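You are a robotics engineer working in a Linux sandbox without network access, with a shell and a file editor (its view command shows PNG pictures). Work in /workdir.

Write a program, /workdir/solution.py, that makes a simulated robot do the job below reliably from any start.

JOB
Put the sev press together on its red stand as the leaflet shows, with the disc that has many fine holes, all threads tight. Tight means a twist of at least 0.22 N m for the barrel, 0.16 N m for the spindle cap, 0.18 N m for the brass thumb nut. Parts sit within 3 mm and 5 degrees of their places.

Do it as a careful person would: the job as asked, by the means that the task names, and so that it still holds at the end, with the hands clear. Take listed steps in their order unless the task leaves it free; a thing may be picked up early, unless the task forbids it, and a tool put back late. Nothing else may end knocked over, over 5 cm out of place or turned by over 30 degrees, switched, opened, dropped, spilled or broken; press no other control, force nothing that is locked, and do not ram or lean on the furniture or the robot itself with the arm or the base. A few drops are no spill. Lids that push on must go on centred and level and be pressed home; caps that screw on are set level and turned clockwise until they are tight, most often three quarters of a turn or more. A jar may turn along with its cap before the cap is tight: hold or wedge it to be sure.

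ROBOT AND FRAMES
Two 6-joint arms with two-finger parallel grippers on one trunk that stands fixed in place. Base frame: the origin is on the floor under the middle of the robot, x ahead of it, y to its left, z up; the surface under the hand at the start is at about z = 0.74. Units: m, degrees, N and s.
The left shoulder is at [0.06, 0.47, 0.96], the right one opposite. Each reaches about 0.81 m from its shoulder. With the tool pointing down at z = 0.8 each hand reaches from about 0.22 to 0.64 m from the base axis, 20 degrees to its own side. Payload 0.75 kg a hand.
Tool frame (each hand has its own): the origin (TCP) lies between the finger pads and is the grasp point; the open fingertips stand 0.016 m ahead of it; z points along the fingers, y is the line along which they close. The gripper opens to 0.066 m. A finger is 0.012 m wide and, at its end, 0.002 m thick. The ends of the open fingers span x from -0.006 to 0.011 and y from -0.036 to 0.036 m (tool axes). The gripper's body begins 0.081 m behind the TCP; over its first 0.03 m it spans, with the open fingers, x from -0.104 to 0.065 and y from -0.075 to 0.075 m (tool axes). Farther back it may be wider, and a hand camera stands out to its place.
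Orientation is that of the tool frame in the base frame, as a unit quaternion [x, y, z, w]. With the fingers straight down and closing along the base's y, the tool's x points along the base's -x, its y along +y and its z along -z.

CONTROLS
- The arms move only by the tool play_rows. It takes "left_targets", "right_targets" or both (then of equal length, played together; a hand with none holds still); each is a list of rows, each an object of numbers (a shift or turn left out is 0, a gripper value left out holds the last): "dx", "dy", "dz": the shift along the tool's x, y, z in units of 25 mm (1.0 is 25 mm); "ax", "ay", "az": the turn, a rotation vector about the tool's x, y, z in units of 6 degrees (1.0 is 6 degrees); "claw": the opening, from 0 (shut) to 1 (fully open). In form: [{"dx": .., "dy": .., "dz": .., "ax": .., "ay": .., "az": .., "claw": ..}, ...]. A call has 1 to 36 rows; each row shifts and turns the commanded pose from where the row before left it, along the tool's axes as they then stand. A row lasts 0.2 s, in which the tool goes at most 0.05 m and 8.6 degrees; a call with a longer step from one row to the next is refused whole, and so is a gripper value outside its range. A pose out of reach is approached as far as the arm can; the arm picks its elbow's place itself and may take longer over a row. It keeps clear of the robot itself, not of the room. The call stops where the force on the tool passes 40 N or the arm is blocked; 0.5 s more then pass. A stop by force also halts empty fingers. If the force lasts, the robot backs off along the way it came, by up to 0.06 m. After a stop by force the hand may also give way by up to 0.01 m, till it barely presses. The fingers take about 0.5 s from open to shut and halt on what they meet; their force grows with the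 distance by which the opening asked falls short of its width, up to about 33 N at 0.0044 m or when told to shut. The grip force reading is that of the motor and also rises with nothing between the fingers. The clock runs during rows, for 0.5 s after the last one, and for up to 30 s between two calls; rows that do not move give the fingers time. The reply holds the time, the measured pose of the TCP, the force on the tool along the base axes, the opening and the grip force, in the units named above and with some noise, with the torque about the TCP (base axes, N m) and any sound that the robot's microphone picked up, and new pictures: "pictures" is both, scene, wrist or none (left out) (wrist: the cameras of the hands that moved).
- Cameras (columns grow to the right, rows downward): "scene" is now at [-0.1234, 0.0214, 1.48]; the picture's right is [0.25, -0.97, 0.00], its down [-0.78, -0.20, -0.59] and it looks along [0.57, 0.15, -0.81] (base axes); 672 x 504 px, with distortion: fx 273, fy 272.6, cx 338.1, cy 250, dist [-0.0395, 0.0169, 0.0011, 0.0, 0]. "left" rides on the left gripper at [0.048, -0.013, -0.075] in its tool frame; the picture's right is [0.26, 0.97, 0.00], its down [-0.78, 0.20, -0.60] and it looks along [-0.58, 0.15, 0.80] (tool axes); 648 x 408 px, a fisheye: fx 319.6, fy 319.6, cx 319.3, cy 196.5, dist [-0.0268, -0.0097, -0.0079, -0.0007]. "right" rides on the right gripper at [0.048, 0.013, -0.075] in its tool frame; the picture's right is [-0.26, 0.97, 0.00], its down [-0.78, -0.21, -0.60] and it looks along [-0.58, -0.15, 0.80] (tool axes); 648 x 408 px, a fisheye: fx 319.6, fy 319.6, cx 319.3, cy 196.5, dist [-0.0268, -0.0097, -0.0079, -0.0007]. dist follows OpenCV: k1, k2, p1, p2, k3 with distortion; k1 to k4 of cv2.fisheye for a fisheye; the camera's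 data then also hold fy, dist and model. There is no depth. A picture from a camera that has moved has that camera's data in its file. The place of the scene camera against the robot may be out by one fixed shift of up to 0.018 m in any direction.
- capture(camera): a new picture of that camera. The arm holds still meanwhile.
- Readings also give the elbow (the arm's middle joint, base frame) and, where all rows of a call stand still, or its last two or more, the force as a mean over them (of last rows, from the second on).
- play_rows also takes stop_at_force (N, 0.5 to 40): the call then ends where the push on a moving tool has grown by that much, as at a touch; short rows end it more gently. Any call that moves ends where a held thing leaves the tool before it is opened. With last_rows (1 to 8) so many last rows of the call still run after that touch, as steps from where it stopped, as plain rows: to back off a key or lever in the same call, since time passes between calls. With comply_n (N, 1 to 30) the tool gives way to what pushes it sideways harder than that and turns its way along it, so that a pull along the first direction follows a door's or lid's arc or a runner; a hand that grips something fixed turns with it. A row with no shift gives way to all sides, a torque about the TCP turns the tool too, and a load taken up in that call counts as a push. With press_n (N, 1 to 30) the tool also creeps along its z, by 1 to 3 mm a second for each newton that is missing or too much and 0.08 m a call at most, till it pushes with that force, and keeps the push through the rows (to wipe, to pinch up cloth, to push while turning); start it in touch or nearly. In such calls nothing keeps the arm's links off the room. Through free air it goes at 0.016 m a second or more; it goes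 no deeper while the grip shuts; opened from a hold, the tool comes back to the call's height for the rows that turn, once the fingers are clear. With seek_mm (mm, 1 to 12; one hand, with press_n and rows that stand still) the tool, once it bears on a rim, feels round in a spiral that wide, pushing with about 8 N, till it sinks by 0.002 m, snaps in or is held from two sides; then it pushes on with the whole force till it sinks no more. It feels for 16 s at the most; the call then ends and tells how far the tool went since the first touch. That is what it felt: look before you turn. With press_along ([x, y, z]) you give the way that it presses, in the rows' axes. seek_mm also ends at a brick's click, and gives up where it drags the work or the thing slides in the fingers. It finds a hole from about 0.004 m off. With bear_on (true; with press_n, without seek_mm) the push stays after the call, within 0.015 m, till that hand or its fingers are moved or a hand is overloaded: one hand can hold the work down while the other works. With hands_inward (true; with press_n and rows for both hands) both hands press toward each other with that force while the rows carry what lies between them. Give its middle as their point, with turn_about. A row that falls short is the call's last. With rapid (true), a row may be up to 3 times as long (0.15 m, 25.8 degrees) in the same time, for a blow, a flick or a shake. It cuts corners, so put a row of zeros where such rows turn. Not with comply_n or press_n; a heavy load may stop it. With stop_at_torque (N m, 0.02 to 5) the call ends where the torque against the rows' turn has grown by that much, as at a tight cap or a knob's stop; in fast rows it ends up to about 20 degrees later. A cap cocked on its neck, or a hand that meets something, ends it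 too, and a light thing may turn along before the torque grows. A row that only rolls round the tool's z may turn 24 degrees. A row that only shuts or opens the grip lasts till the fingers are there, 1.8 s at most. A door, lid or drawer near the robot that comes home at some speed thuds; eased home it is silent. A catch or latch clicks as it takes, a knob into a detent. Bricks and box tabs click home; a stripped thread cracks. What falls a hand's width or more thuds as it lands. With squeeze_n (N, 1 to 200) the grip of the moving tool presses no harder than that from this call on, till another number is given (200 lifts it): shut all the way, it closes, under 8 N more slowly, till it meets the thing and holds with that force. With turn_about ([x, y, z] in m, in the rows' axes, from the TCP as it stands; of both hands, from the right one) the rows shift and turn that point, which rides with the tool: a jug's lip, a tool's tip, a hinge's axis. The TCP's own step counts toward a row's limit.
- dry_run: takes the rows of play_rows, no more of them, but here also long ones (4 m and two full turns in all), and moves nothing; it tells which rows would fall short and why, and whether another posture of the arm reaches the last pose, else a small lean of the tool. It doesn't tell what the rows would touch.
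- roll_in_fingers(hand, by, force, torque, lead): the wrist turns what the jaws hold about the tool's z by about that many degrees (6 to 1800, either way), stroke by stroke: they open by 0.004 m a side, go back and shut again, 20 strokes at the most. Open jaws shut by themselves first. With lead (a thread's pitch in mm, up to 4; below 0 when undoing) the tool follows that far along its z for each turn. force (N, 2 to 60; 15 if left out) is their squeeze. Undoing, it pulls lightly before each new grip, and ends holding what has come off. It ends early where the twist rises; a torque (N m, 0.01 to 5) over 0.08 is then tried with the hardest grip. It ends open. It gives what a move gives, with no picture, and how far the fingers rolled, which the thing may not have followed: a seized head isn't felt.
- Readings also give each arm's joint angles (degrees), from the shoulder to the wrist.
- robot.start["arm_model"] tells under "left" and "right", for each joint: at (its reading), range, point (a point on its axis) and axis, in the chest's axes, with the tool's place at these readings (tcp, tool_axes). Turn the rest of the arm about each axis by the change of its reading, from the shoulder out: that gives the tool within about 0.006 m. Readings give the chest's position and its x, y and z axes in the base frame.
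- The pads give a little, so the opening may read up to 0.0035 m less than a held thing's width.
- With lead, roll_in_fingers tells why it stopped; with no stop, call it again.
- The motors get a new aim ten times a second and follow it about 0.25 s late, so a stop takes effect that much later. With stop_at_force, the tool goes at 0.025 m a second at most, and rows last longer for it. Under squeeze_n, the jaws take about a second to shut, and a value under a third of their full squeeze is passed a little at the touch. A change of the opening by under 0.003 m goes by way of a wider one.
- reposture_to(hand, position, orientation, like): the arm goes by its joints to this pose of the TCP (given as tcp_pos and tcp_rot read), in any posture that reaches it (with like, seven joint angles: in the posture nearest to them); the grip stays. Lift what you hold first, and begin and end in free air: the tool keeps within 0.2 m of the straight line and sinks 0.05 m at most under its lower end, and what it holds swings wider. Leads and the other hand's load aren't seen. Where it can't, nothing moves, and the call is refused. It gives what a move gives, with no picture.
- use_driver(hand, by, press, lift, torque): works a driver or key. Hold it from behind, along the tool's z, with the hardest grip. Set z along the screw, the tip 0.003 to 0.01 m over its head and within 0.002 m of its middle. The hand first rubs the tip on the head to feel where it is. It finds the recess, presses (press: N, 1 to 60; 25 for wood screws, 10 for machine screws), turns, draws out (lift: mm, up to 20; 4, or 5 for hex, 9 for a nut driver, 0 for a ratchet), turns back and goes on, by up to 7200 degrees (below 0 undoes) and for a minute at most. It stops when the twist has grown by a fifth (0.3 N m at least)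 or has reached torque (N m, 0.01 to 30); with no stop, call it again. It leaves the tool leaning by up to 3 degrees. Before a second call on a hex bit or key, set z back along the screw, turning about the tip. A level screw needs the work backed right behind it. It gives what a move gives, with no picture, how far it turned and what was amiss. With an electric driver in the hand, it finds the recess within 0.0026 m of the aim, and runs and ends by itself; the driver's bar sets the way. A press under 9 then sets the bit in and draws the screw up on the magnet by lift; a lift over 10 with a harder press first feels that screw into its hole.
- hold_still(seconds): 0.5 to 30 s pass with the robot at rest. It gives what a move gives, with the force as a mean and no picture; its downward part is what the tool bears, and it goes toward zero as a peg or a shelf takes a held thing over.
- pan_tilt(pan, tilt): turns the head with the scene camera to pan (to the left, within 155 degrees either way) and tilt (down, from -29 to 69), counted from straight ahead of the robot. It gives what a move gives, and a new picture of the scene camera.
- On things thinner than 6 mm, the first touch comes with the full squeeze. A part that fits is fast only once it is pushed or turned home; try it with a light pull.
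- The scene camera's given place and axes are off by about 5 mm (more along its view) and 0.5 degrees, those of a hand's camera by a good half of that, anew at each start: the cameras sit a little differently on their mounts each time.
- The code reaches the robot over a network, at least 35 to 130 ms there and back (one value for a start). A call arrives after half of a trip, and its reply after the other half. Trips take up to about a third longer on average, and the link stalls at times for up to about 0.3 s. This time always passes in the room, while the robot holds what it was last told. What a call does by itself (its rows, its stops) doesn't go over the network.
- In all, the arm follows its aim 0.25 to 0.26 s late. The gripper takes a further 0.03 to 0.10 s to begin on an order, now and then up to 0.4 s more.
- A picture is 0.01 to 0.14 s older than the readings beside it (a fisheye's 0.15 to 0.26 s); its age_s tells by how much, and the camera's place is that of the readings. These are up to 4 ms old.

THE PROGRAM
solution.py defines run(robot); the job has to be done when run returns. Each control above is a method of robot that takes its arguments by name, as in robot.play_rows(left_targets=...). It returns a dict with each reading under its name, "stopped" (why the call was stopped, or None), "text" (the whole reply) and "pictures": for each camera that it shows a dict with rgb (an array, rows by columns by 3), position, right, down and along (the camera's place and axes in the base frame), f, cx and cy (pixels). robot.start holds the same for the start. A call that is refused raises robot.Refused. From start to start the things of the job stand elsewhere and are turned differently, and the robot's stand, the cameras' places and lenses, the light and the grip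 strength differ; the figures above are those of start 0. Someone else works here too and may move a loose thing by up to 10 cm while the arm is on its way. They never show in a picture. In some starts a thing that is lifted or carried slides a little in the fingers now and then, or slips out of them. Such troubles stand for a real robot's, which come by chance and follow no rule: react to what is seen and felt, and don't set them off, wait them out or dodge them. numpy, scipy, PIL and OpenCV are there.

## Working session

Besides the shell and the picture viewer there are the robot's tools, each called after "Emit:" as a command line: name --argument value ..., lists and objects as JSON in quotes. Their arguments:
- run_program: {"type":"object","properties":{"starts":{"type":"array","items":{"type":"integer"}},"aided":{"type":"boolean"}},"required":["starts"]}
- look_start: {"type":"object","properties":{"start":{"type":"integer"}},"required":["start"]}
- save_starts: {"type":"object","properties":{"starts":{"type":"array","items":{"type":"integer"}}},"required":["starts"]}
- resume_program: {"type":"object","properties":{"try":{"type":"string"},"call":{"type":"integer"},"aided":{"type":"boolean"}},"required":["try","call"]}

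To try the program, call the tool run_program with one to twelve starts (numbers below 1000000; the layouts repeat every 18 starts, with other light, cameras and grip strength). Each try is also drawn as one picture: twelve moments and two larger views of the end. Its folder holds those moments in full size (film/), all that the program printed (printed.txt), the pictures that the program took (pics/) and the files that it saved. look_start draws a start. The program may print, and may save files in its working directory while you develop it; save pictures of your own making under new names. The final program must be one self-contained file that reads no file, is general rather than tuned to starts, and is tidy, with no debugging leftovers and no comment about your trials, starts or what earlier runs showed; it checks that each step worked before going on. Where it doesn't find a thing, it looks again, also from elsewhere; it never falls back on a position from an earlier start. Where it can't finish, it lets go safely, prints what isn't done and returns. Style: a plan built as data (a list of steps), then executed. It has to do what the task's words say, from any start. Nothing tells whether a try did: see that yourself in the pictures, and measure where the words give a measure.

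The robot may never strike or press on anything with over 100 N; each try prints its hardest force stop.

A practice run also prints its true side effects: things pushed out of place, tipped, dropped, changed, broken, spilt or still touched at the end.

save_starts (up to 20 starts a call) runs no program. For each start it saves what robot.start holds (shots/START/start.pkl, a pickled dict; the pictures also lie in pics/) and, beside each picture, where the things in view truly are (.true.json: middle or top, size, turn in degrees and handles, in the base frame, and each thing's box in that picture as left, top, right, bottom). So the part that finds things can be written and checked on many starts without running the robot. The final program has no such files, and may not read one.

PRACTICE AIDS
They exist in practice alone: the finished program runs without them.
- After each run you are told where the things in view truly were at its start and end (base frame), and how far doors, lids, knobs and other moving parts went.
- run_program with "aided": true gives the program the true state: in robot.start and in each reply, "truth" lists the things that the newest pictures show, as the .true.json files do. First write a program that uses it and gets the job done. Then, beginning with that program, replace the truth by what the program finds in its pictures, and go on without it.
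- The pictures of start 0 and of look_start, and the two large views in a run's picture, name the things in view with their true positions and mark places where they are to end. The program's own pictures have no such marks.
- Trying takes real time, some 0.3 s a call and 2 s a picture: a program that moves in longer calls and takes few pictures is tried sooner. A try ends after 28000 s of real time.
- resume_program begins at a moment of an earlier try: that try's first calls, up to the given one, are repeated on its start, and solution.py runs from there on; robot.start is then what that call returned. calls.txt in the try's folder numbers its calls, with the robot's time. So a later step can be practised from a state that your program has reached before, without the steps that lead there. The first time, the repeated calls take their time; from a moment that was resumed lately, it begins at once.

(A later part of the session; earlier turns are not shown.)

```bash
cd /workdir; cat src/3_arm.py src/4_cell.py
```

```text
# ---------------------------------------------------------------- arms

class Trouble(Exception):
    """A step did not work out."""


JOINTS = [0, 1, 3, 4, 5, 6]
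OPEN = 0.066
WRIST_FRICTION = 0.05  # N m
TOUCH = 12.0           # N from which a push on the hand is more than the joints' friction


class Chain:
    """Kinematics of one arm."""

    def __init__(self, model, chest):
        self.home = np.radians(model["at"])[JOINTS]
        self.low, self.high = (np.radians(model["range"])[JOINTS] + (5 * DEG, -5 * DEG)).T
        self.low[2], self.low[4] = 24 * DEG, 24 * DEG  # keeps off the stretched elbow and the straight wrist
        self.points = moved(chest, np.array(model["point"])[JOINTS])
        axes = np.array(model["axis"])[JOINTS] @ chest[:3, :3].T
        self.axes = axes / norm(axes, axis=1)[:, None]
        self.tool = chest @ frame(Rotation.from_matrix(np.transpose(model["tool_axes"])).as_matrix(), model["tcp"])
        self.shoulder = self.points[1]
        self.length = norm(self.points[2] - self.points[1]) + norm(self.points[4] - self.points[2])
        self.reach = self.length * np.cos(self.low[2] / 2)
        self.wrist = moved(inv(self.tool), self.points[4])

    def links(self, joints):
        """The tool's pose, and the axis of each joint with a point on it."""
        pose, axes, points = np.eye(4), [], []
        for axis, point, change in zip(self.axes, self.points, joints - self.home):
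            axes.append(pose[:3, :3] @ axis)
            points.append(moved(pose, point))
            rotation = cv2.Rodrigues(axis * change)[0]
            pose = pose @ frame(rotation, point - rotation @ point)
        return pose @ self.tool, np.array(axes), np.array(points)

    def pose(self, joints):
        return self.links(joints)[0]

    def joints(self, goal, joints):
        """The joint angles near the given ones that bring the tool to the goal, or closest to it."""
        for _ in range(25):
            pose, axes, points = self.links(joints)
            error = between(pose, goal)
            if np.abs(error).max() < 1e-6:
                break
            slopes = np.c_[np.cross(axes, pose[:3, 3] - points), axes]
            step = np.linalg.solve(slopes @ slopes.T + 1e-6 * np.eye(6), slopes @ error)
            joints = joints + step * min(1, 0.5 / np.abs(step).max())
            joints[2] = max(joints[2], 14 * DEG)
        return joints

    def within_reach(self, goal):
        """The goal, leant about the fingertips toward the shoulder if the arm is too short for it."""
        for _ in range(120):
            if norm(moved(goal, self.wrist) - self.shoulder) > self.reach - MM:
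                axis = np.cross(goal[:3, 2], goal[:3, 3] - self.shoulder)
                goal = nudged(goal, np.r_[0, 0, 0, axis / norm(axis) * DEG / 2])
        return goal

    def posture(self, goal):
        """The elbow-up joint angles for the goal; None if it is out of reach."""
        way = moved(goal, self.wrist) - self.shoulder
        if norm(way) > self.reach:
            return None
        roll = wrapped(heading(goal[:3, 1]) - 90 - heading(way))
        joints = self.joints(goal, np.radians([-heading(way), 20, 80, 0, 80, roll]))
        joints[5] = wrapped(joints[5], 2 * np.pi)
        inside = np.all((self.low < joints) & (joints < self.high))
        return joints if inside and norm(between(self.pose(joints), goal)) < 1e-4 else None


class Arm:
    """One arm with its gripper and camera. Its poses are true ones, not those that the motors read."""

    def __init__(self, robot, readings, side):
        self.robot, self.readings, self.side = robot, readings, side
        self.sign = 1 if side == "left" else -1
        chest = frame(np.transpose(readings["chest axes"]), readings["chest position"])
        self.chain = Chain(readings["arm_model"][side], chest)
        self.mount = self.read_mount = inv(self.read_pose()) @ View(readings["pictures"][side]).place
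        self.pictures = 1
        self.offsets = np.zeros(6)
        self.lead = np.zeros(6)
        self.load, self.hold, self.width = None, None, 0

    def reading(self, name):
        return self.readings[f"{self.side}_{name}"]

    def read_pose(self):
        return frame(Rotation.from_quat(self.reading("tcp_rot")).as_matrix(), self.reading("tcp_pos"))

    def joints(self):
        return self.chain.joints(self.read_pose(), np.radians(self.reading("joint angles"))[JOINTS]) + self.offsets

    def pose(self):
        return self.chain.pose(self.joints())

    def fingers(self):
        return fingers(round(self.reading("width") / MM, 1))

    def look(self):
        view = View(self.robot.capture(camera=self.side)["pictures"][self.side])
        self.pictures += 1
        change = between(self.read_mount, inv(self.read_pose()) @ view.read_place)
        self.read_mount = nudged(self.read_mount, change / self.pictures)
        view.arm, view.joints = self, self.joints()
        view.riders = [(self.fingers(), inv(self.mount))]
        if self.load:
            view.riders.append((SHAPES[self.load], inv(self.mount) @ self.hold))
        return self.placed(view)

    def placed(self, view):
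        """Gives the view its true place, as far as the arm is calibrated."""
        view.joints = self.chain.joints(view.read_place @ inv(self.read_mount), view.joints)
        view.place = self.chain.pose(view.joints + self.offsets) @ self.mount
        return view

    def find_mount(self):
        """Tells from the outline of the fingers how the camera sits on the hand."""
        view = self.look()
        view.place, view.riders = np.eye(4), []
        leeway = np.r_[[3 * MM] * 3, [0.15 * DEG] * 3]
        self.mount = inv(fit([view], self.fingers(), inv(self.mount), leeway, (30, 20, 10, 6, 3, 2)))

    def play(self, rows, **options):
        """Plays the rows; tells why they were stopped, if they were."""
        for first in range(0, len(rows), 36):
            self.readings.update(self.robot.play_rows(**{f"{self.side}_targets": rows[first:first + 36]}, **options))
            if self.readings["stopped"]:
                break
        return self.readings["stopped"]

    def friction(self, joints):
        """By how much each motor's aim must lead its joint to move it backward and forward."""
        stretch = norm((self.chain.links(joints)[2][4] - self.chain.shoulder)[:2])
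        back = np.array([0.15, np.interp(stretch, (0.25, 0.58), (0.7, 2.2)), 0.45, 0.2, 0.25, 0.2])
        return -back * DEG, np.array([0.15, 0.5, 0.45, 0.2, 0.25, 0.2]) * DEG

    def follow(self, path, rest=0, **options):
        """Goes through a list of joint angles, with the aim leading by the friction of each joint."""
        start = last = self.joints()
        aims, way = [start + self.lead], np.zeros(6)
        for joints in path:
            back, forward = self.friction(joints)
            way = np.where(np.abs(joints - last) > 0.02 * DEG, np.sign(joints - last), way)
            wanted = np.where(way > 0, forward, np.where(way < 0, back, np.clip(self.lead, back / 3, forward / 3)))
            aims.append(joints + wanted)
            last = joints
        poses = [self.chain.pose(aim - self.offsets) for aim in aims]
        rows = [row for a, b in zip(poses, poses[1:]) for row in rows_between(a, b)]
        stopped = self.play(rows + [{"dx": 0.0}] * rest, **options)
        short = last - self.joints()
        # Half of a small shortfall is put down to friction, so that the next aim makes up for it.
        self.lead = np.zeros(6) if stopped else wanted + np.clip(short / 2, -0.3 * DEG, 0.3 * DEG)
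        return stopped

    def creep(self, goal, **options):
        """One small move, made with no more joints than it needs: each that moves adds its scatter."""
        joints = self.joints()
        pose, axes, points = self.chain.links(joints)
        scale = slack(0.3, 0.8, 0.4, 0.4)
        slopes, error = (np.c_[np.cross(axes, pose[:3, 3] - points), axes] / scale).T, between(pose, goal) / scale
        options_by_cost = []
        for used in product((0, 1), repeat=6):
            step = np.linalg.lstsq(slopes * used, error, rcond=1e-9)[0] * used
            scatter = np.where(step * self.lead > 0, 0.05, 0.1) * DEG * used
            options_by_cost.append((norm(slopes @ step - error) ** 2 + norm(slopes * scatter) ** 2, step))
        return self.follow([joints + min(options_by_cost, key=lambda pair: pair[0])[1]], **options)

    def trace(self, poses, **options):
        path = [self.joints()]
        for pose in poses:
            path.append(self.chain.joints(self.chain.within_reach(pose), path[-1]))
        if np.abs(np.diff(path, axis=0)).max() > 30 * DEG:
            raise Trouble(f"the {self.side} arm can't follow the way")
        return self.follow(path[1:], **options)

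    def slide(self, goal, pace=0.015, **options):
        """Goes straight to the goal, by the pace in each row."""
        start = self.pose()
        step = between(start, goal)
        count = int(max(norm(step[:3]) / pace, norm(step[3:]) / (6 * DEG))) + 1
        return self.trace([nudged(start, step * (k + 1) / count) for k in range(count)], **options)

    def swing(self, start, goal):
        """Joint angles on the way from one posture to another, eased at both ends."""
        count = int(np.max(np.abs(goal - start) / np.radians([3, 3, 4, 5, 5, 6]))) + 2
        return [start + (goal - start) * (1 - np.cos(np.pi * k / count)) / 2 for k in range(1, count + 1)]

    def settle(self, goal, tolerance, tries=10):
        """Corrects till the fingertips bear on something or are within the tolerance, which grows from try to try."""
        for leniency in 1 + np.arange(tries) / 10:
            error = between(self.pose(), goal) / leniency
            if norm(error[:3] * (1, 1, 0.5)) < tolerance and norm(error[3:]) < DEG:
                return
            if self.creep(goal) or (self.push() > 1.5 * TOUCH and error[2] < 0):
                return

    def push(self):
        """The upward force on the hand, reckoned about the shoulder to leave out the elbow's friction."""
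        _, axes, points = self.chain.links(self.joints())
        lever = np.cross(axes[1], points[4] - points[1])
        return lever @ self.reading("contact_force") / lever[2]

    def torque(self):
        """The torque with which the hand turns its load clockwise about the plumb line."""
        along = self.read_pose()[:3, 2]
        return (along @ self.reading("torque") + WRIST_FRICTION) / along[2]

    def slipped(self):
        return self.load and self.reading("width") < self.width - 4 * MM

    def can_lift(self, tool, mass):
        """Whether the shoulder is strong enough to raise the arm from this pose with this load."""
        wrist, tip = norm((moved(tool, np.array([self.chain.wrist, 0 * Z])) - self.chain.shoulder)[:, :2], axis=1)
        return 0.85 * wrist + (0.15 + 0.35 * mass) * tip < 0.635

    def grip(self, opening):
        self.play([{"claw": float(np.clip(opening / OPEN, 0, 1))}, {"dx": 0.0}])


def rows_between(a, b):
    """Rows for play_rows that take the aim from pose a to pose b."""
    step = between(np.eye(4), inv(a) @ b)
    if norm(step[:3]) > 0.048 or norm(step[3:]) > 8.4 * DEG:
        middle = nudged(a, between(a, b) / 2)
        return rows_between(a, middle) + rows_between(middle, b)
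    values = np.r_[step[:3] / 0.025, step[3:] / (6 * DEG)]
    return [dict(zip(("dx", "dy", "dz", "ax", "ay", "az"), values.tolist()))]


# ---------------------------------------------------------------- the work place

def skeleton(shape, gap):
    """Points on the edges of a shape."""
    return np.vstack([solid.edges(X + Y, gap)[0][::1 + len(solid.corners) // 30] for solid in shape]
                     + [solid.corners for solid in shape if len(solid.corners) <= 12])


PALM_POINTS = MM * np.array([*product(np.linspace(-104, 65, 7), np.linspace(-75, 75, 7), (-81, -125)),
                             *product((35, 55, 75), (-30, -15, 0, 15, 30), (-65, -100)),
                             *product((-45, -15, 15, 45), (-45, -15, 15, 45), (-150, -175, -200, -225))])
FOREARM_GIRTH = 0.035 * np.array([X, -X, Y, -Y, -Z])


@lru_cache(maxsize=None)
def hand_points(opening_mm):
    return np.vstack([skeleton(fingers(opening_mm)[::3], 8 * MM), PALM_POINTS])


def off_base(points):
    """The distance from the points to the plate on which the robot's trunk stands."""
    return np.maximum(points[:, 0] - 0.19, points[:, 2] - 0.82).min()


def vantage(arm, point, bearing, slant, distance, roll):
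    """The pose from which the hand's camera sees the point just past the fingertips.

    The bearing counts from the way that leads from the shoulder to the point.
    """
    tool = turn(Z, heading(point - arm.chain.shoulder) + bearing) @ turn(Y, -slant)
    sight = -tool[:3, 2]
    tool = tool @ turn(Z, roll) @ turn(Y, 19) @ DOWN
    return frame(tool[:3, :3], point - sight * distance - moved(tool, arm.mount[:3, 3]))


class Cell:
    """What is known of the table, and how the arms get about over it."""

    def __init__(self, robot):
        self.robot = robot
        self.readings = dict(robot.start)
        self.arms = self.left, self.right = [Arm(robot, self.readings, side) for side in ("left", "right")]
        self.worker = self.left
        self.places = {}
        self.mounted = []
        self.turned = {}  # the parts that are fast on the press, with the degrees that they have been turned
        self.drawbacks = defaultdict(float)  # by part and kind of hold: how much worse than the best it is at the press
        self.swerves = cycle((0, 12, -12))

    # ---- getting about

    def clearance(self, points, without=()):
        """The distance from the points to the robot's base, the table or the nearest thing on it."""
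        return self.distance(points, self.places.keys() - without, min(points[:, 2].min() - TABLE, off_base(points)))

    def distance(self, points, names, most):
        for name in names:
            local = moved(inv(self.places[name]), points)
            low, high = extent(name)
            local = local[np.maximum(low - local, local - high).max(1) < most]
            if len(local):
                most = min(most, *(solid.distance(local).min() for solid in SHAPES[name]))
        return most

    def room(self, arm, joints, opening=None, without=()):
        """The clearance of the forearm and the hand: as it is with its load, or empty at a given opening."""
        pose, _, points = arm.chain.links(joints)
        limbs = [moved(pose, hand_points(round((opening or arm.reading("width")) / MM))),
                 *np.linspace(points[2] + FOREARM_GIRTH, points[4] + FOREARM_GIRTH, 12)]
        if arm.load and not opening:
            limbs.append(moved(pose @ arm.hold, part_points(arm.load)))
        return self.clearance(np.vstack(limbs), without)

    def escapes(self, arm, joints):
        """Ways, with their lengths, from a posture into free air: away from the press, but no farther out, then up."""
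        pose, least = arm.chain.pose(joints), min(self.room(arm, joints), 15 * MM) - 4 * MM
        away = between(self.places.get("stand", np.eye(4)), pose)[:3] * (1, 1, 0)
        outward = turn(Z, heading(pose[:3, 3] - arm.chain.shoulder))[:3, 0]
        away -= max(0, away @ outward) * outward
        for aside in range(4):
            corner = arm.chain.joints(arm.chain.within_reach(shift(*away / norm(away) * 0.035 * aside) @ pose), joints)
            for notches in range(9):
                top = np.minimum(corner + notches * np.radians([0, -5, 0, 0, 5, 0]), arm.chain.high)
                room = self.room(arm, top)
                if room < least and notches == 0:
                    return
                if room < least:
                    break
                if room > 20 * MM:
                    yield 2.5 * aside + notches, [joints, corner, top]

    def route(self, arm, start, end):
        """Postures that lead from start to end, no higher over the things than is needed to clear them."""
        pairs = product(self.escapes(arm, start), self.escapes(arm, end))
        for (_, out), (_, back) in sorted(pairs, key=lambda pair: pair[0][0] + pair[1][0]):
            if all(self.room(arm, joints) > 20 * MM for joints in arm.swing(out[-1], back[-1])):
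                stops = out + back[::-1]
                return [joints for a, b in zip(stops, stops[1:]) if norm(a - b) > DEG / 10 for joints in arm.swing(a, b)] + [end]
        raise Trouble(f"the {arm.side} arm has no clear way")

    def travel(self, arm, goal):
        end = arm.chain.posture(goal)
        if end is None:
            raise Trouble(f"a pose is out of the {arm.side} arm's reach")
        path = self.route(arm, arm.joints(), end)
        stage = 4 if arm.load == "cap" else len(path)  # if the cap slips, its spindle is caught and no move is stopped
        while path:
            stopped, path = arm.follow(path[:stage], rest=len(path) <= stage), path[stage:]
            if stopped or arm.slipped():
                raise Trouble(f"the {arm.side} arm was stopped on its way: {stopped or 'its load slipped'}")

    def park(self, arm):
        rest = shift(0.33, 0.56 * arm.sign, 1.0) @ DOWN
        if norm(between(arm.pose(), rest)[:3]) > 0.04:
            self.travel(arm, rest)

    def other(self, arm):
        return self.right if arm is self.left else self.left

    def view_from(self, arm, point, bearing, slant, nearest, roll, screens=()):
        """A picture of the point from as near as the arm gets in this direction; None if one of the screens hides it."""
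        self.park(self.other(arm))
        for distance in np.arange(nearest, 0.5, 0.025):
            pose = vantage(arm, point, bearing, slant, distance, roll)
            joints = arm.chain.posture(pose)
            if joints is not None and joints[2] > 40 * DEG and self.room(arm, joints) > 50 * MM:
                if self.distance(np.linspace(point, moved(pose, arm.mount[:3, 3]), 40), screens, 1) < 12 * MM:
                    break
                self.travel(arm, pose)
                return arm.look()
        return None

    # ---- finding the furnishings and calibrating

    def overview(self, pan):
        return View(self.robot.pan_tilt(pan=pan, tilt=52)["pictures"]["scene"])

    def find_furnishings(self):
        """Finds the stand, the trays and the leaflet with the head's camera."""
        sought = {"stand": (range(0, 180, 15), 0.55), "leaflet": (range(-130, -49, 5), 0.6),
                  "green tray": (range(-180, 0, 6), 0.5), "grey tray": (range(-180, 0, 6), 0.5)}
        for arm in self.arms:
            self.park(arm)
        for pan in (8, 30, -15):
            view = self.overview(pan)
            for name, (yaws, enough) in list(sought.items()):
                spots = [shift(x, y, TABLE) for x in (0.36, 0.54, 0.72) for y in np.arange(-0.3, 0.61, 0.18)]
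                if name == "grey tray" and "green tray" in self.places:
                    spots = [spot for spot in spots if norm(between(spot, self.places["green tray"])[:2]) > 0.2]
                poses = [spot @ turn(Z, yaw) for spot in spots for yaw in yaws]
                found = search([view], SHAPES[name], poses, 0.1, 10 * MM, slack(10, 3, 0.5, 10))
                if found.share > enough:
                    self.places[name] = found.pose
                    del sought[name]
            if not sought:
                break
        if "stand" in sought:
            raise Trouble("the red stand is not to be seen")

    def calibrate(self):
        """Finds the errors of the joint readings from pictures of the stand taken all round it; False if they disagree."""
        rough, seen = self.places["stand"], []
        for arm in (self.left, self.right):
            self.park(self.other(arm))
            arm.grip(OPEN)
            arm.find_mount()
            for count, angles in enumerate(CALIBRATION_VIEWS[arm.side]):
                stand = self.places["stand"]
                view = self.view_from(arm, moved(stand, 0.035 * Z), *angles)
                if view:
                    poses = [shift(z=z) @ stand @ turn(Z, yaw) for yaw in (-8, 0, 8) for z in (-0.015, 0, 0.015)]
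                    found = search([view], SHAPES["stand"], poses, 0.1, 5 * MM, slack(20, 20, 6, 10))
                    if found.share > 0.5:
                        seen += matches([view], SHAPES["stand"], found.pose, 2)
                        self.adjust(seen, (1000, 1000, 2))
            if sum(view.arm is arm for view, _ in seen) < 3:
                raise Trouble(f"the {arm.side} camera does not see the stand")
        views = [view for view, _ in seen]
        self.places["stand"] = best_turn(views, SHAPES["stand"], BACK_STOP, self.places["stand"], (0, 180))
        for reach in (3, 2):
            self.adjust(matches(views, SHAPES["stand"], self.places["stand"], reach), (1,))
        for name in self.places.keys() - {"stand"}:
            self.places[name] = shift(*between(rough, self.places["stand"])[:2]) @ on_table(self.places[name])
        return sum(sighting([view], SHAPES["stand"], self.places["stand"]).share < 0.35 for view in views) < 2

    def adjust(self, seen, tolerances):
        """Fits the joint offsets of both arms and the stand's pose to the edges seen."""
        stand = on_table(self.places["stand"])
        leeway = np.r_[np.radians([0.7, 0.7, 0.7, 4, 4, 4] * 2), slack(30, 0.5, 0.05, 10)]

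        def errors(x):
            offsets = {self.left: x[:6], self.right: x[6:12]}
            for view, _ in seen:
                view.place = view.arm.chain.pose(view.joints + offsets[view.arm]) @ view.arm.mount
            return np.concatenate([view.errors(edges, nudged(stand, x[12:])) for view, edges in seen])

        for view, _ in seen:
            view.arm.placed(view)
        unknowns = np.r_[self.left.offsets, self.right.offsets, np.zeros(6)]
        weights = 0.2 * np.concatenate([edges.weights * edges.strengths for _, edges in seen])
        for tolerance in tolerances:
            unknowns = solve(errors, weights, unknowns, leeway, tolerance)
        self.left.offsets, self.right.offsets = unknowns[:6], unknowns[6:12]
        self.places["stand"] = nudged(stand, unknowns[12:])
        for view, _ in seen:
            view.arm.placed(view)


# bearing, slant, least distance, roll
CALIBRATION_VIEWS = {
    "left": [(0, 20, 0.28, 0), (45, 38, 0.24, -30), (20, 25, 0.22, 55), (90, 15, 0.22, 30),
             (0, 45, 0.24, 0), (-45, 38, 0.24, 30), (-20, 25, 0.22, -55), (-90, 15, 0.22, -30), (0, 0, 0.22, 0)],
    "right": [(0, 45, 0.26, 0), (-25, 48, 0.24, 10), (-15, 42, 0.24, -50), (0, 55, 0.24, 0),
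              (20, 48, 0.24, -10), (10, 42, 0.24, 50), (0, 35, 0.22, 0)],
}


@lru_cache(maxsize=None)
def part_points(name):
    return skeleton(SHAPES[name], 10 * MM)


@lru_cache(maxsize=None)
def corners(name):
    return np.vstack([solid.corners for solid in SHAPES[name]])


@lru_cache(maxsize=None)
def extent(name):
    return corners(name).min(0), corners(name).max(0)
```

```bash
cd /workdir; cat build.py; cat dev/lg.sh; ls dev; cat dev/full.py 2>/dev/null | head -120
```

```text
"""build.py [hook files...]  -> solution.py ; without hooks it is the final program"""
import glob,sys
t=''.join(open(f).read() for f in sorted(glob.glob('src/[0-9]_*.py')))
if sys.argv[1:]:
    for f in ['common','hook']+[a for a in sys.argv[1:] if a!='hook']: t+='\n'+open(f'dev/{f}.py').read()
open('solution.py','w').write(t.rstrip()+'\n'); compile(t,'s','exec')
#!/bin/bash
# lg.sh run lo hi [width]
awk -v a=$2 -v b=$3 '$1+0>=a && $1+0<=b' /workdir/runs/$1/log.txt | sed 's/ 740.0 / /; s/ l0.0)/)/g; s/\.0\([] ]\)/\1/g; s/False //; s/^\([0-9]*\) [0-9]*s /\1 /; s/-0 /0 /g; s/ 0\./ ./g; s/-0\./-./g; s/stopped in row//' | cut -c1-${4:-140}
L.py
a1.py
a2.py
a3.py
a4.py
a5.py
a6.py
a7.py
a8.py
a9.py
b1.py
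b2.py
ba.pkl
ba.py
base0.py
common.py
dims.py
dims2.py
dims3.py
e1.py
e2.py
e3.py
e4.py
e5.py
ed.py
f1.py
f2.py
fake.py
from.py
full.py
g1.py
h1.py
hook.py
hreg.py
inhand.py
kin.py
leaf.py
lg.sh
lib0.py
m2.py
m3.py
mkfrom.sh
mock.py
mont.py
moves.py
reg.py
regsum.py
show.py
standT.pkl
standT2.pkl
tw.py
v0.py
wedge.py
wound.py
x.py
import builtins
def TP(k):
    k={'spare disc':'slit','other spare disc':'star'}.get(k,k)
    return tp(k)
def trel(k):
    if tp('stand') is None or TP(k) is None: return '?'
    return ps(inv(tp('stand'))@TP(k))[:-6]+' t%s)'%SPY.truth[NAMES.get(k,'slit disc')].get('tilt')
def mrel(c,P): return ps(inv(c.places['stand'])@P)
def wrap(cls,name,after=None,before=None):
    f=getattr(cls,name)
    def g(s,*a,**k):
        b=None
        try: b=before(s,*a,**k) if before else None
        except Exception as e: log('HOOKERR',name,repr(e))
        t=time.process_time()
        try: r=f(s,*a,**k)
        finally: CPU[name]=CPU.get(name,0)+time.process_time()-t
        try:
            if after: after(s,r,b,*a,**k)
        except Exception as e: log('HOOKERR',name,repr(e))
        return r
    setattr(cls,name,g)
CPU={}; LAST={}
_search=search
def search(*a,**k): LAST['f']=r=_search(*a,**k); return r
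def note(views,name,pose):
    for v in views: v.rec.setdefault('items',[]).append((name,pose))
NP={}
def print(*a):
    log('PRINT',*a); builtins.print(SPY.n,*a); NP[a]=NP.get(a,0)+1
    if NP[a]>=3 or sum(NP.values())>8: raise KeyError('dev stop')
wrap(Cell,'calibrate',lambda c,r,b:(log('CAL',r,[(a.offsets/DEG).round(1) for a in c.arms],ds(tp('stand'),c.places['stand'])),mark(c,'cal0')))
wrap(Finder,'survey',lambda c,r,b:b and (log('SURVEY',[k for k in PARTS if k not in c.places],' '.join(k+ds(c.places['stand']@inv(tp('stand'))@TP(k),p)[:-1].split('|')[0] for k,p in c.places.items() if TP(k) is not None)),mark(c,'cal')),lambda c:not PARTS.keys()<=c.places.keys())
wrap(Finder,'seek',lambda c,r,b,name,views,tiles,*a:(log('seek',name,len(views),len(tiles),'%.2f/%.0f'%(r.share,r.evidence),mrel(c,r.pose),'true',trel(name)),len(views)<4 and note(views,name,r.pose)))
wrap(Finder,'confirm',lambda c,r,b,name,v:(log('confirm',name,'%.2f'%LAST['f'].share,ds(b,c.places[name])),note([v],name,c.places[name])),lambda c,name,v:c.places[name])
wrap(Finder,'put_down',lambda c,r,b,name,p:norm(between(b,p)[:2])>.008 and log('MOVED',name,ds(b,p)),lambda c,name,p:c.places[name])
wrap(Finder,'find_press',lambda c,r,b,views,h,o=(),widely=0:(log('press',len(views),(lambda s:'%.2f/%.0f %s'%(s.share,s.due,ds(b,c.places['stand'])))(sighting(views,S:=c.press(c.places['stand']),P:=fit(views,S,c.places['stand'],FIRM,(3,2),o),o)),'true',ps(tp('stand'))),[note(views,k,P@inv(c.places['stand'])@c.places[k]) for k in ['stand',*c.mounted]]),lambda c,*a,**k:c.places['stand'])
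wrap(Handler,'hover',None,lambda c,g,*a:log('PICK',g.arm.side,g.name,'tilt',g.kind,'eff %.2f'%g.effort,'open %.0f'%(g.opening*1e3),ps(c.places[g.name])))
def _cl(c,v,h,a):
    P=v.place@inv(a.mount)@a.hold; note([v],a.load,P)
    log('inhand',a.load,ds(h,a.hold),'%.2f'%support([v],SHAPES[a.load],P),mrel(c,P),'true',trel(a.load),'w',a.reading('width'))
wrap(Handler,'check_load',_cl,lambda c,a:a.hold)
wrap(Handler,'advance',lambda c,r,b,a,tool,*x:log('advance left %.1f'%r,ds(tool,a.pose()),'P %.1f'%a.push(),trel(a.load) if a.load else ''))
wrap(Handler,'lay_down',None,lambda c,a,g:log('LAY',a.side,a.load,ps(g)))
wrap(Fitter,'twist',lambda c,r,b,step,by:log('twist %.0f'%c.turned[step.part],bool(r),mrel(c,c.worker.pose()@c.worker.hold),'P %.1f'%c.worker.push(),'T %.2f'%c.worker.torque(),'true',trel(step.part),ps(tp('stand'))))
wrap(Fitter,'measure',lambda c,r,b,step:(note(LAST['v'],step.part,r.pose),log('MEASURE',step.part,'%.2f/%.0f'%(r.share,r.due),mrel(c,r.pose),'true',trel(step.part))))
wrap(Fitter,'bring_over',None,lambda c,step,ch:step.part=='handle' and (log('SQUARE',mrel(c,c.places['cap']),trel('cap')),note(LAST['v'],'cap',c.places['cap'])))
def _y(k): return '%d'%SPY.truth[NAMES[k]]['yaw'] if NAMES[k] in SPY.truth else '?'
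UNDER={'barrel':'ring','cap':'barrel','nut':'cap','handle':'cap'}
def _rel(k): return '%d'%wrapped(int(_y(k))-int(_y(UNDER[k])),90 if k=='handle' else 360) if '?' not in _y(k)+_y(UNDER[k]) else '?'
wrap(Fitter,'wind_up',lambda c,r,b,t:log('WOUND',c.worker.load,'%.0f'%c.turned[c.worker.load],'%.2f'%r,'l%.0f g%.0f dw%.1f'%(lean(c.worker.pose()@DOWN),c.worker.reading('grasp_force'),1e3*(c.worker.reading('width')-c.worker.width)),'s'+_y('stand'),*LAST.pop('w')),lambda c,t:LAST.update(w=[]))
wrap(Fitter,'feel_square',lambda c,r,b:log('FEEL',*LAST.pop('w'),'cap',mrel(c,c.places['cap']),trel('cap')),lambda c:LAST.update(w=[]))
wrap(Fitter,'centre_on_square',lambda c,r,b:log('CENTRED',*LAST.pop('w'),'end',_rel('handle'),_rel('cap')),lambda c:LAST.update(w=[_rel('cap')]))
wrap(Fitter,'nudge_round',lambda c,r,b,d:LAST['w'].append('%.0f:%s'%(r*100,_rel(c.worker.load))))
wrap(Finder,'close_views',lambda c,r,*a,**k:LAST.update(v=r))
wrap(Fitter,'carry_out',lambda c,r,b,step:mark(c,step.part))
for _n in ('way_in','stroke','best_laying','grips','review','travel','from_above','make_room'): wrap(Fitter,_n)
_run=run
@devrun
def run(robot):
    try: _run(robot)
    finally:
```

```bash
cd /workdir; grep -E "PRINT|FEEL|CENTRED|SQUARE|MEASURE (handle|nut)|WOUND nut|FINAL|CPU" runs/025_start112/log.txt | cut -c1-330
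```

```text
145 338s PRINT Trouble: the pan doesn't sit right; trying again.
194 459s PRINT Trouble: the ring is no longer where it was; trying again.
782 1475s SQUARE (0.0 -0.0 149.0 y46.4 l0.0) (-0.0 0.0 149.0 y42.0 t0)
835 1565s FEEL 4:2 7:1 12:-1 7:-3 10:-4 9:-5 23:-7 24:-7 cap (0.0 0.0 149.0 y47.4 l0.0) (-0.0 0.0 149.0 y42.0 t0)
844 1576s CENTRED 168 19:-6 15:-4 20:-2 1:0 21:1 14:1 end 1 168
848 1585s MEASURE handle 0.76/172 (-0.1 -0.2 216.4 y134.5 l0.0) true (-0.0 0.0 216.0 y134.0 t0)
1114 2063s MEASURE nut 0.70/42 (0.1 -0.5 227.9 y-32.4 l0.0) true (-0.0 0.0 227.0 y117.0 t0)
1118 2082s MEASURE handle 0.71/143 (-0.6 -0.5 215.8 y131.8 l0.0) true (0.2 -1.0 216.0 y132.0 t0)
1134 2112s CENTRED 168 -5:3 -4:5 -8:6 end 6 168
1138 2118s MEASURE handle 0.71/146 (-0.4 0.1 215.6 y137.7 l0.0) true (-0.0 0.0 216.0 y138.0 t0)
1170 2168s WOUND nut 2230 0.15 l40 g23 dw0.3 s-9 21:-54 15:-55 10:-55 5:-55 3:-55
1192 2194s WOUND nut 2247 0.25 l40 g23 dw0.8 s-9 -0:-55 -5:-55 -1:-55 -5:-55 2:-55 16:-56 25:-56 14:-56 26:-57 10:-57 11:-57 10:-57 10:-58
1211 2215s WOUND nut 2266 0.07 l39 g23 dw-0.4 s-9 -1:-58 -2:-58 7:-58 5:-58 1:-58 2:-58 15:-58 -1:-58 -7:-58 -9:-58 -10:-58
1219 2225s WOUND nut 2284 0.03 l39 g23 dw0.1 s-9 3:-58 1:-58 7:-58 3:-59 -2:-59 -7:-59 -1:-59
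1247 2260s WOUND nut 2389 0.07 l40 g23 dw0.1 s-9 13:-59 7:-59 2:-59 0:-60 -1:-60
1254 2268s WOUND nut 2416 0.09 l40 g23 dw0.0 s-9 12:-60 7:-60 7:-60 9:-60 4:-61
1268 2282s WOUND nut 2432 -0.07 l40 g23 dw0.3 s-9 -7:-61 -4:-61 -9:-61 -23:-61 -24:-61 -27:-61
1284 2301s WOUND nut 2460 0.13 l41 g23 dw0.0 s-9 17:-61 13:-61 7:-62 3:-62 -2:-62
1294 2312s WOUND nut 2477 -0.00 l40 g23 dw0.0 s-9 2:-62 -6:-62 -1:-62 -0:-62 -3:-62
1301 2321s WOUND nut 2493 -0.00 l40 g23 dw0.2 s-9 1:-62 -2:-62 -0:-62 -3:-63 -2:-63
1322 2346s WOUND nut 2520 0.10 l40 g23 dw-0.2 s-9 -11:-63 -7:-62 -10:-62 4:-63 5:-63 7:-63 16:-63 10:-64 4:-64 3:-64 -4:-64
1337 2362s WOUND nut 2547 0.12 l40 g23 dw0.0 s-9 4:-64 7:-64 8:-64 14:-64 12:-64 -0:-64 5:-64 2:-64
1358 2385s WOUND nut 2559 0.04 l40 g23 dw0.3 s-9 -11:-64 -11:-64 -13:-64 -2:-64 -1:-64 4:-64 2:-64 3:-65 5:-65 -2:-65 -1:-65 -4:-65 -4:-65
1376 2406s WOUND nut 2609 0.01 l40 g23 dw-0.2 s-9 1:-66 0:-66 5:-66 -1:-66 -5:-66 -8:-66 -11:-66
1390 2425s WOUND nut 2659 -0.05 l41 g23 dw-0.5 s-9 -2:-66 -9:-66 -9:-66 -15:-66 -5:-66
1397 2433s WOUND nut 2676 0.08 l40 g23 dw0.0 s-9 8:-66 12:-66 3:-66 -5:-66 -3:-66 -8:-66
1409 2446s WOUND nut 2694 -0.04 l40 g24 dw-0.4 s-9 -4:-66 -1:-66 -4:-66 -8:-66 -9:-66 -8:-66
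1416 2454s WOUND nut 2702 0.19 l39 g24 dw0.2 s-9 19:-67 22:-67 7:-66 2:-66 -3:-66 -0:-66
1427 2466s WOUND nut 2721 0.02 l40 g23 dw0.0 s-9 5:-66 -5:-66 2:-66 1:-66 -3:-66
1445 2488s WOUND nut 2746 0.03 l40 g23 dw0.0 s-9 3:-67 -0:-67 5:-67 1:-67 -4:-67 -4:-67 -10:-67
1464 2512s WOUND nut 2806 0.15 l40 g23 dw-0.1 s-9 9:-67 6:-67 13:-67 15:-67 18:-68 8:-68 0:-68 4:-68 -2:-68
1476 2525s WOUND nut 2830 -0.01 l40 g23 dw-0.4 s-9 -2:-68 -1:-68 1:-68 -9:-68 -3:-68 -8:-68 -11:-68
1482 2532s WOUND nut 2840 0.06 l40 g24 dw-0.1 s-9 7:-68 6:-68 2:-68 6:-69 -1:-69
1499 2553s WOUND nut 2886 0.03 l39 g23 dw0.3 s-9 2:-69 21:-69 3:-69 -4:-69 -3:-69 -10:-69
1520 2580s WOUND nut 2985 0.04 l40 g23 dw0.3 s-9 0:-70 4:-70 6:-70 4:-70 2:-70 -1:-70 -5:-70
1533 2597s WOUND nut 3025 0.08 l40 g24 dw0.3 s-9 9:-70 8:-70 4:-70 2:-70 -1:-70
1540 2606s WOUND nut 3052 0.13 l40 g23 dw-0.1 s-9 19:-71 7:-71 9:-71 13:-71 -1:-71
1551 2618s WOUND nut 3069 0.02 l40 g23 dw0.1 s-9 2:-71 0:-71 1:-71 -1:-71 2:-71
1566 2636s WOUND nut 3094 0.16 l40 g22 dw0.0 s-9 9:-71 21:-72 16:-72 1:-72 -2:-72 1:-72
1578 2650s WOUND nut 3112 -0.02 l40 g23 dw0.0 s-9 -5:-72 -2:-72 6:-72 -12:-72 -6:-72 -13:-72 -13:-72
1592 2669s WOUND nut 3162 0.12 l40 g23 dw0.2 s-9 16:-72 12:-72 3:-72 -2:-72 -3:-72
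1599 2682s MEASURE nut 0.73/39 (-0.0 -0.5 227.8 y-16.7 l0.0) true (-0.0 0.0 227.0 y-32.0 t0)
1611 2730s PRINT The sev press is put together.
1614 2751s FINAL pan(-2.2 -0.0 8.0 y2.0 t0) ring(-0.0 0.0 66.0 y-63.0 t0) disc(-1.0 -0.2 70.0 y-56.0 t0) barrel(-0.0 0.0 72.0 y-128.0 t0) piston(-0.0 0.0 72.0 y-80.0 t0) cap(-0.0 0.0 149.0 y40.0 t0) handle(-0.0 0.0 216.0 y135.0 t0) nut(-0.0 0.0 227.0 y-32.0 t0) handle(-0.0 0.0 216.0 y135.0 t0) nut(-0.0 0.0 227.0 y-32.0 t0) pan(-
1614 2751s CPU {'travel': 13, 'calibrate': 17, 'put_down': 0, 'review': 11, 'seek': 81, 'survey': 52, 'close_views': 10, 'find_press': 120, 'way_in': 7, 'grips': 29, 'best_laying': 23, 'hover': 2, 'confirm': 5, 'advance': 1, 'check_load': 23, 'lay_down': 4, 'measure': 90, 'carry_out': 315, 'from_above': 1, 'bring_over': 114, 'st
```

```bash
cd /workdir; dev/lg.sh 025_start118 455 900 170 | grep -v "press " | head -60
```

```text
461 advance left 1.8 [-.3 -.9 2.1 | -.1 -.2 -.3] P 4.4 
465 inhand piston [0 0 0 | 0 0 -.5] .73 (-195.1 6.9 30.5 y-80.8 l0.3) true (-194.2 1.7 30 y-61 t0) w .0124
466   stopped:  17 (left hand): the held thing left the tool; the commanded pose is now the measured one
466   + heard thud
466 PRINT Trouble: the left arm was stopped on its way:  17 (left hand): the held thing left the tool; the commanded pose is now the measured one; trying again.
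476 MEASURE piston .39/15 (-1.3 -2.9 74 y-85.1 l4.0) true (-48.1 8 66 y-129 t180)
480 seek piston 2 1 .62/7 (14.7 7.1 100.4 y-72.7 l117.4) true (-48.1 8 66 y-129 t180)
480 PRINT Trouble: the piston lies where no hand can move it from; trying again.
490 MEASURE piston .31/11 (0 -1.2 72 y-72.5) true (-48.1 8 66 y-129 t180)
494 seek piston 2 1 .42/1 (-2.1 11.2 98.4 y-39.9 l134.2) true (-48.1 8 66 y-129 t180)
494 seek piston 2 9 .74/17 (-48.6 7.8 88.1 y-41.1 l121.0) true (-48.1 8 66 y-129 t180)
498 seek piston 2 1 .62/17 (-54 -4.5 66 y-89.9) true (-48.1 8 66 y-129 t180)
498 PICK left piston tilt (-10, 0) eff .25 open 28 (446.2 141.5 805.7 y-4.8)
500 PRINT Trouble: the piston is no longer where it was; trying again.
511 MEASURE piston .48/15 (-.5 -3 74.4 y-90 l4.5) true (-48.1 8 66 y-129 t180)
515 seek piston 2 1 .69/4 (9.2 4.5 97.1 y-36.8 l121.5) true (-48.1 8 66 y-129 t180)
515 PRINT Trouble: the piston lies where no hand can move it from; trying again.
525 MEASURE piston .26/12 (0.2 -.6 72 y-36.7) true (-48.1 8 66 y-129 t180)
529 seek piston 2 1 .41/1 (-.5 11 94.3 y23.1 l121.0) true (-48.1 8 66 y-129 t180)
529 seek piston 2 9 .62/4 (-182.7 73 4.3 y-85.1) true (-48.1 8 66 y-129 t180)
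533 seek piston 2 1 .48/8 (-212.2 58.7 4.6 y-85.1) true (-48.1 8 66 y-129 t180)
533 seek piston 2 9 .44/4 (-212.7 59.2 4.5 y-88.9) true (-48.1 8 66 y-129 t180)
557 MOVED cap [-7.8 -2.6 -.7 | 0 0 -1.6]
557 seek piston 11 36 .43/4 (-209.2 58.4 16.5 y-85.1) true (-48.1 8 66 y-129 t180)
557 seek piston 11 36 .57/7 (-3 211.9 22.5 y-33.7 l121.0) true (-48.1 8 66 y-129 t180)
579 seek piston 10 36 .42/2 (125.6 116.1 4.5 y-85.1) true (-48.1 8 66 y-129 t180)
579 seek piston 10 36 .55/15 (134.9 136 26.7 y-176.9 l111.1) true (-48.1 8 66 y-129 t180)
579 SURVEY [] stand[0 0 0  leaflet[5.1 -2.9 .2  green tray[0.9 0 .4  grey tray[-6.7 1.5 .2  spare disc[11 156.9 -.2  other spare disc[-3.9 -154.8 -.1  cap[-7.5 -1 .5  han
579 MARK cal
583 seek piston 2 1 .41/2 (152.6 139.1 22.8 y-177.1 l121.0) true (-48.1 8 66 y-129 t180)
583 seek piston 2 9 .41/2 (128.9 109.2 3.6 y-83.7 l7.3) true (-48.1 8 66 y-129 t180)
607 seek piston 11 36 .48/3 (-18.8 210.9 .4 y-85.2) true (-48.1 8 66 y-129 t180)
607 seek piston 11 36 .68/10 (-4.1 207.4 22.6 y-133.1 l121.0) true (-48.1 8 66 y-129 t180)
607 SURVEY [] stand[0 0 0  leaflet[5.1 -2.9 .2  green tray[2 2.8 .4  grey tray[-6.3 1.6 .2  spare disc[11.1 156.9 -.2  other spare disc[-3.5 -154.5 -.1  cap[-9.5 -3.9 .5 
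607 MARK cal
611 seek piston 2 1 .30/-8 (-21.3 220 22.8 y-148 l121.0) true (-48.1 8 66 y-129 t180)
611 seek piston 2 9 .51/5 (126.1 114.9 4.2 y-85.3) true (-48.1 8 66 y-129 t180)
611 PRINT Trouble: the piston is not to be found; trying again.
621 seek piston 2 1 .35/-5 (115.8 121 26.6 y91.6 l121.0) true (-48.1 8 66 y-129 t180)
621 seek piston 2 9 .52/2 (96.4 280.8 .2 y-84.9) true (-48.1 8 66 y-129 t180)
625 seek piston 2 1 .16/-20 (84.7 248.5 22.6 y94.7 l121.0) true (-48.1 8 66 y-129 t180)
625 seek piston 2 9 .46/5 (126.7 113.7 4.2 y-84.5) true (-48.1 8 66 y-129 t180)
650 seek piston 11 36 .45/2 (-18.8 211.3 .3 y-84.7) true (-48.1 8 66 y-129 t180)
650 seek piston 11 36 .67/10 (-4.1 207.5 22.5 y-133.9 l121.0) true (-48.1 8 66 y-129 t180)
650 SURVEY [] stand[0 0 0  leaflet[4.8 -2.5 .2  green tray[1.1 2.9 .4  grey tray[-6.1 1.7 .2  spare disc[10.2 156.8 -.2  other spare disc[-4.4 -154.6 -.1  cap[-9.5 -4.2 .
650 MARK cal
654 seek piston 2 1 .39/0 (-24.5 215.3 22.8 y-160.6 l121.0) true (-48.1 8 66 y-129 t180)
654 seek piston 2 9 .60/8 (-168.5 83.7 12.6 y-84.4 l11.6) true (-48.1 8 66 y-129 t180)
658 seek piston 2 1 .41/2 (-178.3 81.5 4.2 y-85.2) true (-48.1 8 66 y-129 t180)
658 seek piston 2 9 .68/7 (-48.1 9 88.2 y8.3 l121.0) true (-48.1 8 66 y-129 t180)
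658 PRINT Trouble: the piston is not to be found; trying again.
668 MEASURE piston .34/12 (1.1 -.5 72 y8.2) true (-48.1 8 66 y-129 t180)
672 seek piston 2 1 .46/1 (12.3 6.8 94.4 y-65.4 l121.0) true (-48.1 8 66 y-129 t180)
672 seek piston 2 9 .78/19 (-48.2 7.9 88.1 y-40.2 l121.0) true (-48.1 8 66 y-129 t180)
676 seek piston 2 1 .66/20 (-48.6 9.6 88.2 y5.9 l121.0) true (-48.1 8 66 y-129 t180)
676 PICK left piston tilt (-20, 0) eff 5.02 open 19 (432.7 147.8 827.9 y90.9 l121.0)
679 PRINT Trouble: the piston is no longer where it was; trying again.
679 FINAL pan(0.5 -.6 8 y0 t0) ring(1 .1 66 y60 t0) disc(1 .1 70 y143 t0) barrel(1 .1 72 y27 t0) piston(-48.1 8 66 y-129 t180) cap(-237.1 -97.3 4 y12 t0) handle(-115 -120
679 CPU {'travel': 14, 'calibrate': 16, 'put_down': 0, 'review': 31, 'seek': 156, 'survey': 105, 'close_views': 10, 'find_press': 40, 'way_in': 14, 'grips': 24, 'hover': 
679 Traceback (most recent call last):
```

```bash
cd /workdir; for r in runs/024_* runs/025_*; do echo "== $r"; grep -E "FEEL|CENTRED|SQUARE" $r/log.txt | cut -d' ' -f3- | sed 's/(-\?0.0 -\?0.0 149.0//g; s/ l0.0)//' | cut -c1-200; grep "PICK .* handle" $r/log.txt | tail -1 | cut -c1-70; done
```

```text
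== runs/024_start101
SQUARE  y90.1 (-1.0 -0.2 149.0 y-97.0 t0)
FEEL 16:-9 2:-10 28:-10 16:-10 32:-11 34:-11 cap  y81.3  y-98.0 t0)
CENTRED -118 10:-10 9:-8 5:-6 11:-5 5:-3 6:-1 end 0 -118
CENTRED -118 3:8 3:7 12:5 5:3 9:-1 end -1 -117
1058 1902s PICK left handle tilt (-20, 0) eff 0.89 open 35 (472.6 68.7
== runs/024_start103
SQUARE  y16.6  y102.0 t0)
FEEL 2:3 8:2 2:0 10:-1 9:-2 11:-4 9:-5 8:-6 9:-8 15:-10 17:-10 26:-11 cap  y11.9  y102.0 t0)
CENTRED -25 -8:-10 -6:-8 -13:-6 -10:-4 -12:-2 -14:0 end 0 -25
816 1701s PICK left handle tilt (0, 0) eff 0.00 open 33 (481.6 434.7 7
== runs/024_start91
SQUARE  y75.6  y74.0 t0)
FEEL -13:1 -8:-1 -9:-2 -12:-4 -7:-5 -10:-7 -9:-8 -7:-10 11:-11 16:-10 27:-11 23:-11 cap  y71.8 (-0.9 0.5 149.0 y72.0 t0)
CENTRED -7 -9:-10 -1:-9 -12:-7 -11:-5 -7:-3 -10:-1 end -1 -7
719 1390s PICK left handle tilt (-30, 0) eff 2.41 open 33 (375.5 -121.
== runs/024_start93
SQUARE  y125.4  y-154.0 t0)
SQUARE  y125.4  y-154.0 t0)
FEEL -9:8 -4:6 -4:5 -1:3 -1:2 -2:0 -4:-1 -6:-3 -4:-4 0:-6 3:-7 -3:-9 5:-10 24:-11 22:-11 cap  y115.8 (-0.8 0.6 148.0 y-154.0 t0)
CENTRED 53 1:-10 -5:-8 -5:-6 -3:-4 -5:-2 -4:-1 end -1 53
CENTRED 53 7:8 9:6 1:4 6:1 -3:0 end 0 53
1043 2015s PICK left handle tilt (-10, 0) eff 0.73 open 35 (464.8 71.3
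== runs/024_start94
SQUARE  y32.0  y31.0 t0)
SQUARE  y116.0  y33.0 t0)
FEEL 7:-8 6:-10 19:-11 17:-10 cap  y123.1  y32.0 t0)
CENTRED 166 4:-10 4:-8 2:-6 -1:-4 3:-2 1:-1 end -1 167
979 1598s PICK left handle tilt (20, 0) eff 0.20 open 33 (478.6 392.5 
== runs/024_start97
SQUARE  y58.8  y-120.0 t0)
SQUARE  y60.8  y-120.0 t0)
FEEL 7:0 4:-2 1:-3 1:-5 8:-6 6:-8 5:-9 17:-10 17:-10 cap  y60.6 (1.1 0.9 148.0 y-120.0 t1)
CENTRED 155 -7:-10 -7:-8 -7:-6 -7:-4 -9:-2 -9:-1 end -1 156
719 1403s PICK left handle tilt (-10, 0) eff 0.45 open 33 (353.1 -41.4
== runs/024_start99
SQUARE  y-63.1  y27.0 t0)
SQUARE  y-53.1  y27.0 t0)
FEEL 2:9 3:7 1:6 1:4 3:3 1:1 8:0 1:-2 7:-3 4:-5 7:-6 3:-8 4:-9 18:-10 15:-10 29:-10 25:-11 cap  y-63.8 (1.0 -1.0 149.0 y26.0 t0)
CENTRED 155 -13:-10 -12:-8 -13:-6 -15:-4 -10:-2 -9:0 end 0 155
646 1236s PICK left handle tilt (0, 0) eff 1.40 open 33 (265.9 -8.6 73
== runs/025_start103
SQUARE  y119.5  y13.0 t0)
FEEL 7:1 1:0 3:-2 6:-3 5:-5 4:-6 3:-8 5:-9 13:-11 27:-10 25:-10 cap  y102.9  y12.0 t0)
CENTRED -5 -7:-10 -12:-8 -14:-6 -15:-4 -16:-3 -16:-1 end 0 -5
708 1431s PICK left handle tilt (0, 0) eff 0.11 open 33 (514.9 403.4 7
== runs/025_start110
SQUARE  y53.5  y-20.0 t0)
FEEL 6:-4 3:-4 4:-6 6:-7 2:-9 19:-10 19:-10 cap  y70.4  y-20.0 t0)
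CENTRED 106 2:-9 1:-7 -5:-5 -4:-3 -5:-1 -4:-1 end -1 107
748 1362s PICK left handle tilt (-20, 0) eff 0.86 open 33 (374.5 28.2 
== runs/025_start111
SQUARE  y-132.9  y-134.0 t0)
SQUARE  y-124.9  y-134.0 t0)
FEEL 1:8 -5:6 -6:5 -1:3 3:2 3:0 3:-1 -0:-3 7:-4 1:-6 4:-7 3:-9 12:-10 31:-10 23:-11 cap  y-134.4 (0.7 0.7 148.0 y-134.0 t1)
CENTRED 59 -5:-10 -4:-8 -11:-7 -7:-5 -16:-4 -8:-2 end -1 59
786 1464s PICK left handle tilt (20, 0) eff 0.20 open 33 (471.7 346.5 
== runs/025_start112
SQUARE  y46.4  y42.0 t0)
FEEL 4:2 7:1 12:-1 7:-3 10:-4 9:-5 23:-7 24:-7 cap  y47.4  y42.0 t0)
CENTRED 168 19:-6 15:-4 20:-2 1:0 21:1 14:1 end 1 168
CENTRED 168 -5:3 -4:5 -8:6 end 6 168
1118 2082s PICK left handle tilt (-20, 0) eff 0.81 open 35 (488.5 58.7
== runs/025_start118
== runs/025_start119
SQUARE  y119.5  y-68.0 t0)
FEEL -5:6 4:5 2:3 -0:2 2:0 2:-2 6:-3 -4:-4 4:-6 0:-7 3:-9 8:-10 29:-10 22:-10 cap  y111.8  y-68.0 t0)
CENTRED -87 -6:-10 -1:-8 4:-6 -1:-4 -5:-3 1:-2 end -2 -86
719 1322s PICK left handle tilt (30, 0) eff 1.25 open 33 (405.3 -90.5 
== runs/025_start120
SQUARE  y62.6  y152.0 t0)
SQUARE  y62.6  y152.0 t0)
FEEL 7:0 8:-2 6:-3 10:-5 5:-6 4:-8 14:-9 19:-10 14:-10 29:-10 37:-10 cap  y61.2  y151.0 t0)
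CENTRED -73 -8:-10 -5:-8 -8:-6 -12:-4 -12:-2 -9:0 end 0 -73
687 1370s PICK left handle tilt (-10, 0) eff 0.72 open 33 (283.6 -15.7
== runs/025_start125
SQUARE  y100.1  y3.0 t0)
FEEL 0:6 0:4 1:3 -2:2 0:0 4:-1 1:-3 8:-4 -1:-6 2:-8 7:-9 11:-10 32:-11 28:-11 cap  y93.2  y3.0 t0)
CENTRED 140 -10:-10 -13:-9 -7:-7 -7:-5 -11:-3 -8:-1 end -1 140
633 1278s PICK left handle tilt (-10, 0) eff 0.25 open 33 (404.5 15.9 
```

```bash
cd /workdir; for r in runs/025_*; do echo "== $r"; for p in barrel cap nut; do grep -E "WOUND $p" $r/log.txt | awk -v p=$p '{s=s" "$6; l=$7; g=$8; t=$5; if(NR==1){t0=$5; split($11,a,":"); y0=a[2]}; split($NF,b,":")} END{if(NR) print p,l,g,t0"-"t,"rel",y0,b[2],"|"s}' | cut -c1-170; done; done
```

```text
== runs/025_start103
barrel l1 g33 1079-1094 rel 144 141 | 0.38 0.50
cap l0 g33 1050-1073 rel 8 -5 | 0.30 0.31
nut l1 g33 2522-2560 rel 171 151 | 0.30 0.34
== runs/025_start110
barrel l10 g33 1079-1096 rel -55 -62 | 0.41 0.45
cap l20 g33 1060-1078 rel 117 106 | 0.17 0.49
nut l30 g33 2171-2193 rel -169 -180 | 0.37 0.33
== runs/025_start111
barrel l20 g32 1080-1110 rel 117 111 | 0.36 0.20 -0.09 0.39
cap l20 g32 1079-1101 rel 59 59 | 0.31 0.18 0.31
nut l31 g32 2179-2198 rel 148 143 | 0.31 0.32
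== runs/025_start112
barrel l31 g23 1090-1103 rel -60 -62 | 0.38 0.34
cap l30 g21 1060-1095 rel 176 168 | 0.38 0.15 0.39
nut l40 g23 2230-3162 rel -54 -72 | 0.15 0.25 0.07 0.03 0.07 0.09 -0.07 0.13 -0.00 -0.00 0.10 0.12 0.04 0.01 -0.05 0.08 -0.04 0.19 0.02 0.03 0.15 -0.01 0.06 0.03 0.04 0.0
== runs/025_start118
barrel l1 g26 1079-1100 rel -28 -33 | 0.40 0.54
== runs/025_start119
barrel l20 g26 1089-1113 rel 144 143 | 0.26 0.37 0.41
cap l20 g24 1069-1086 rel -84 -87 | 0.18 0.46
nut l30 g25 2188-2359 rel -39 -51 | 0.25 0.09 -0.00 0.14 0.08 0.16 0.02 0.14 0.09 0.23 0.18 0.00 0.22
== runs/025_start120
barrel l0 g32 1077-1095 rel 174 167 | 0.46 0.37
cap l1 g33 1054-1074 rel -61 -72 | 0.31 0.30
nut l20 g34 2172-2207 rel -60 -76 | 0.29 0.32
== runs/025_start125
barrel l1 g34 1079-1092 rel 51 47 | 0.37 0.40
cap l0 g33 1048-1076 rel 158 140 | 0.30 0.28
nut l0 g33 2153-2185 rel -126 -143 | 0.29 0.34
```

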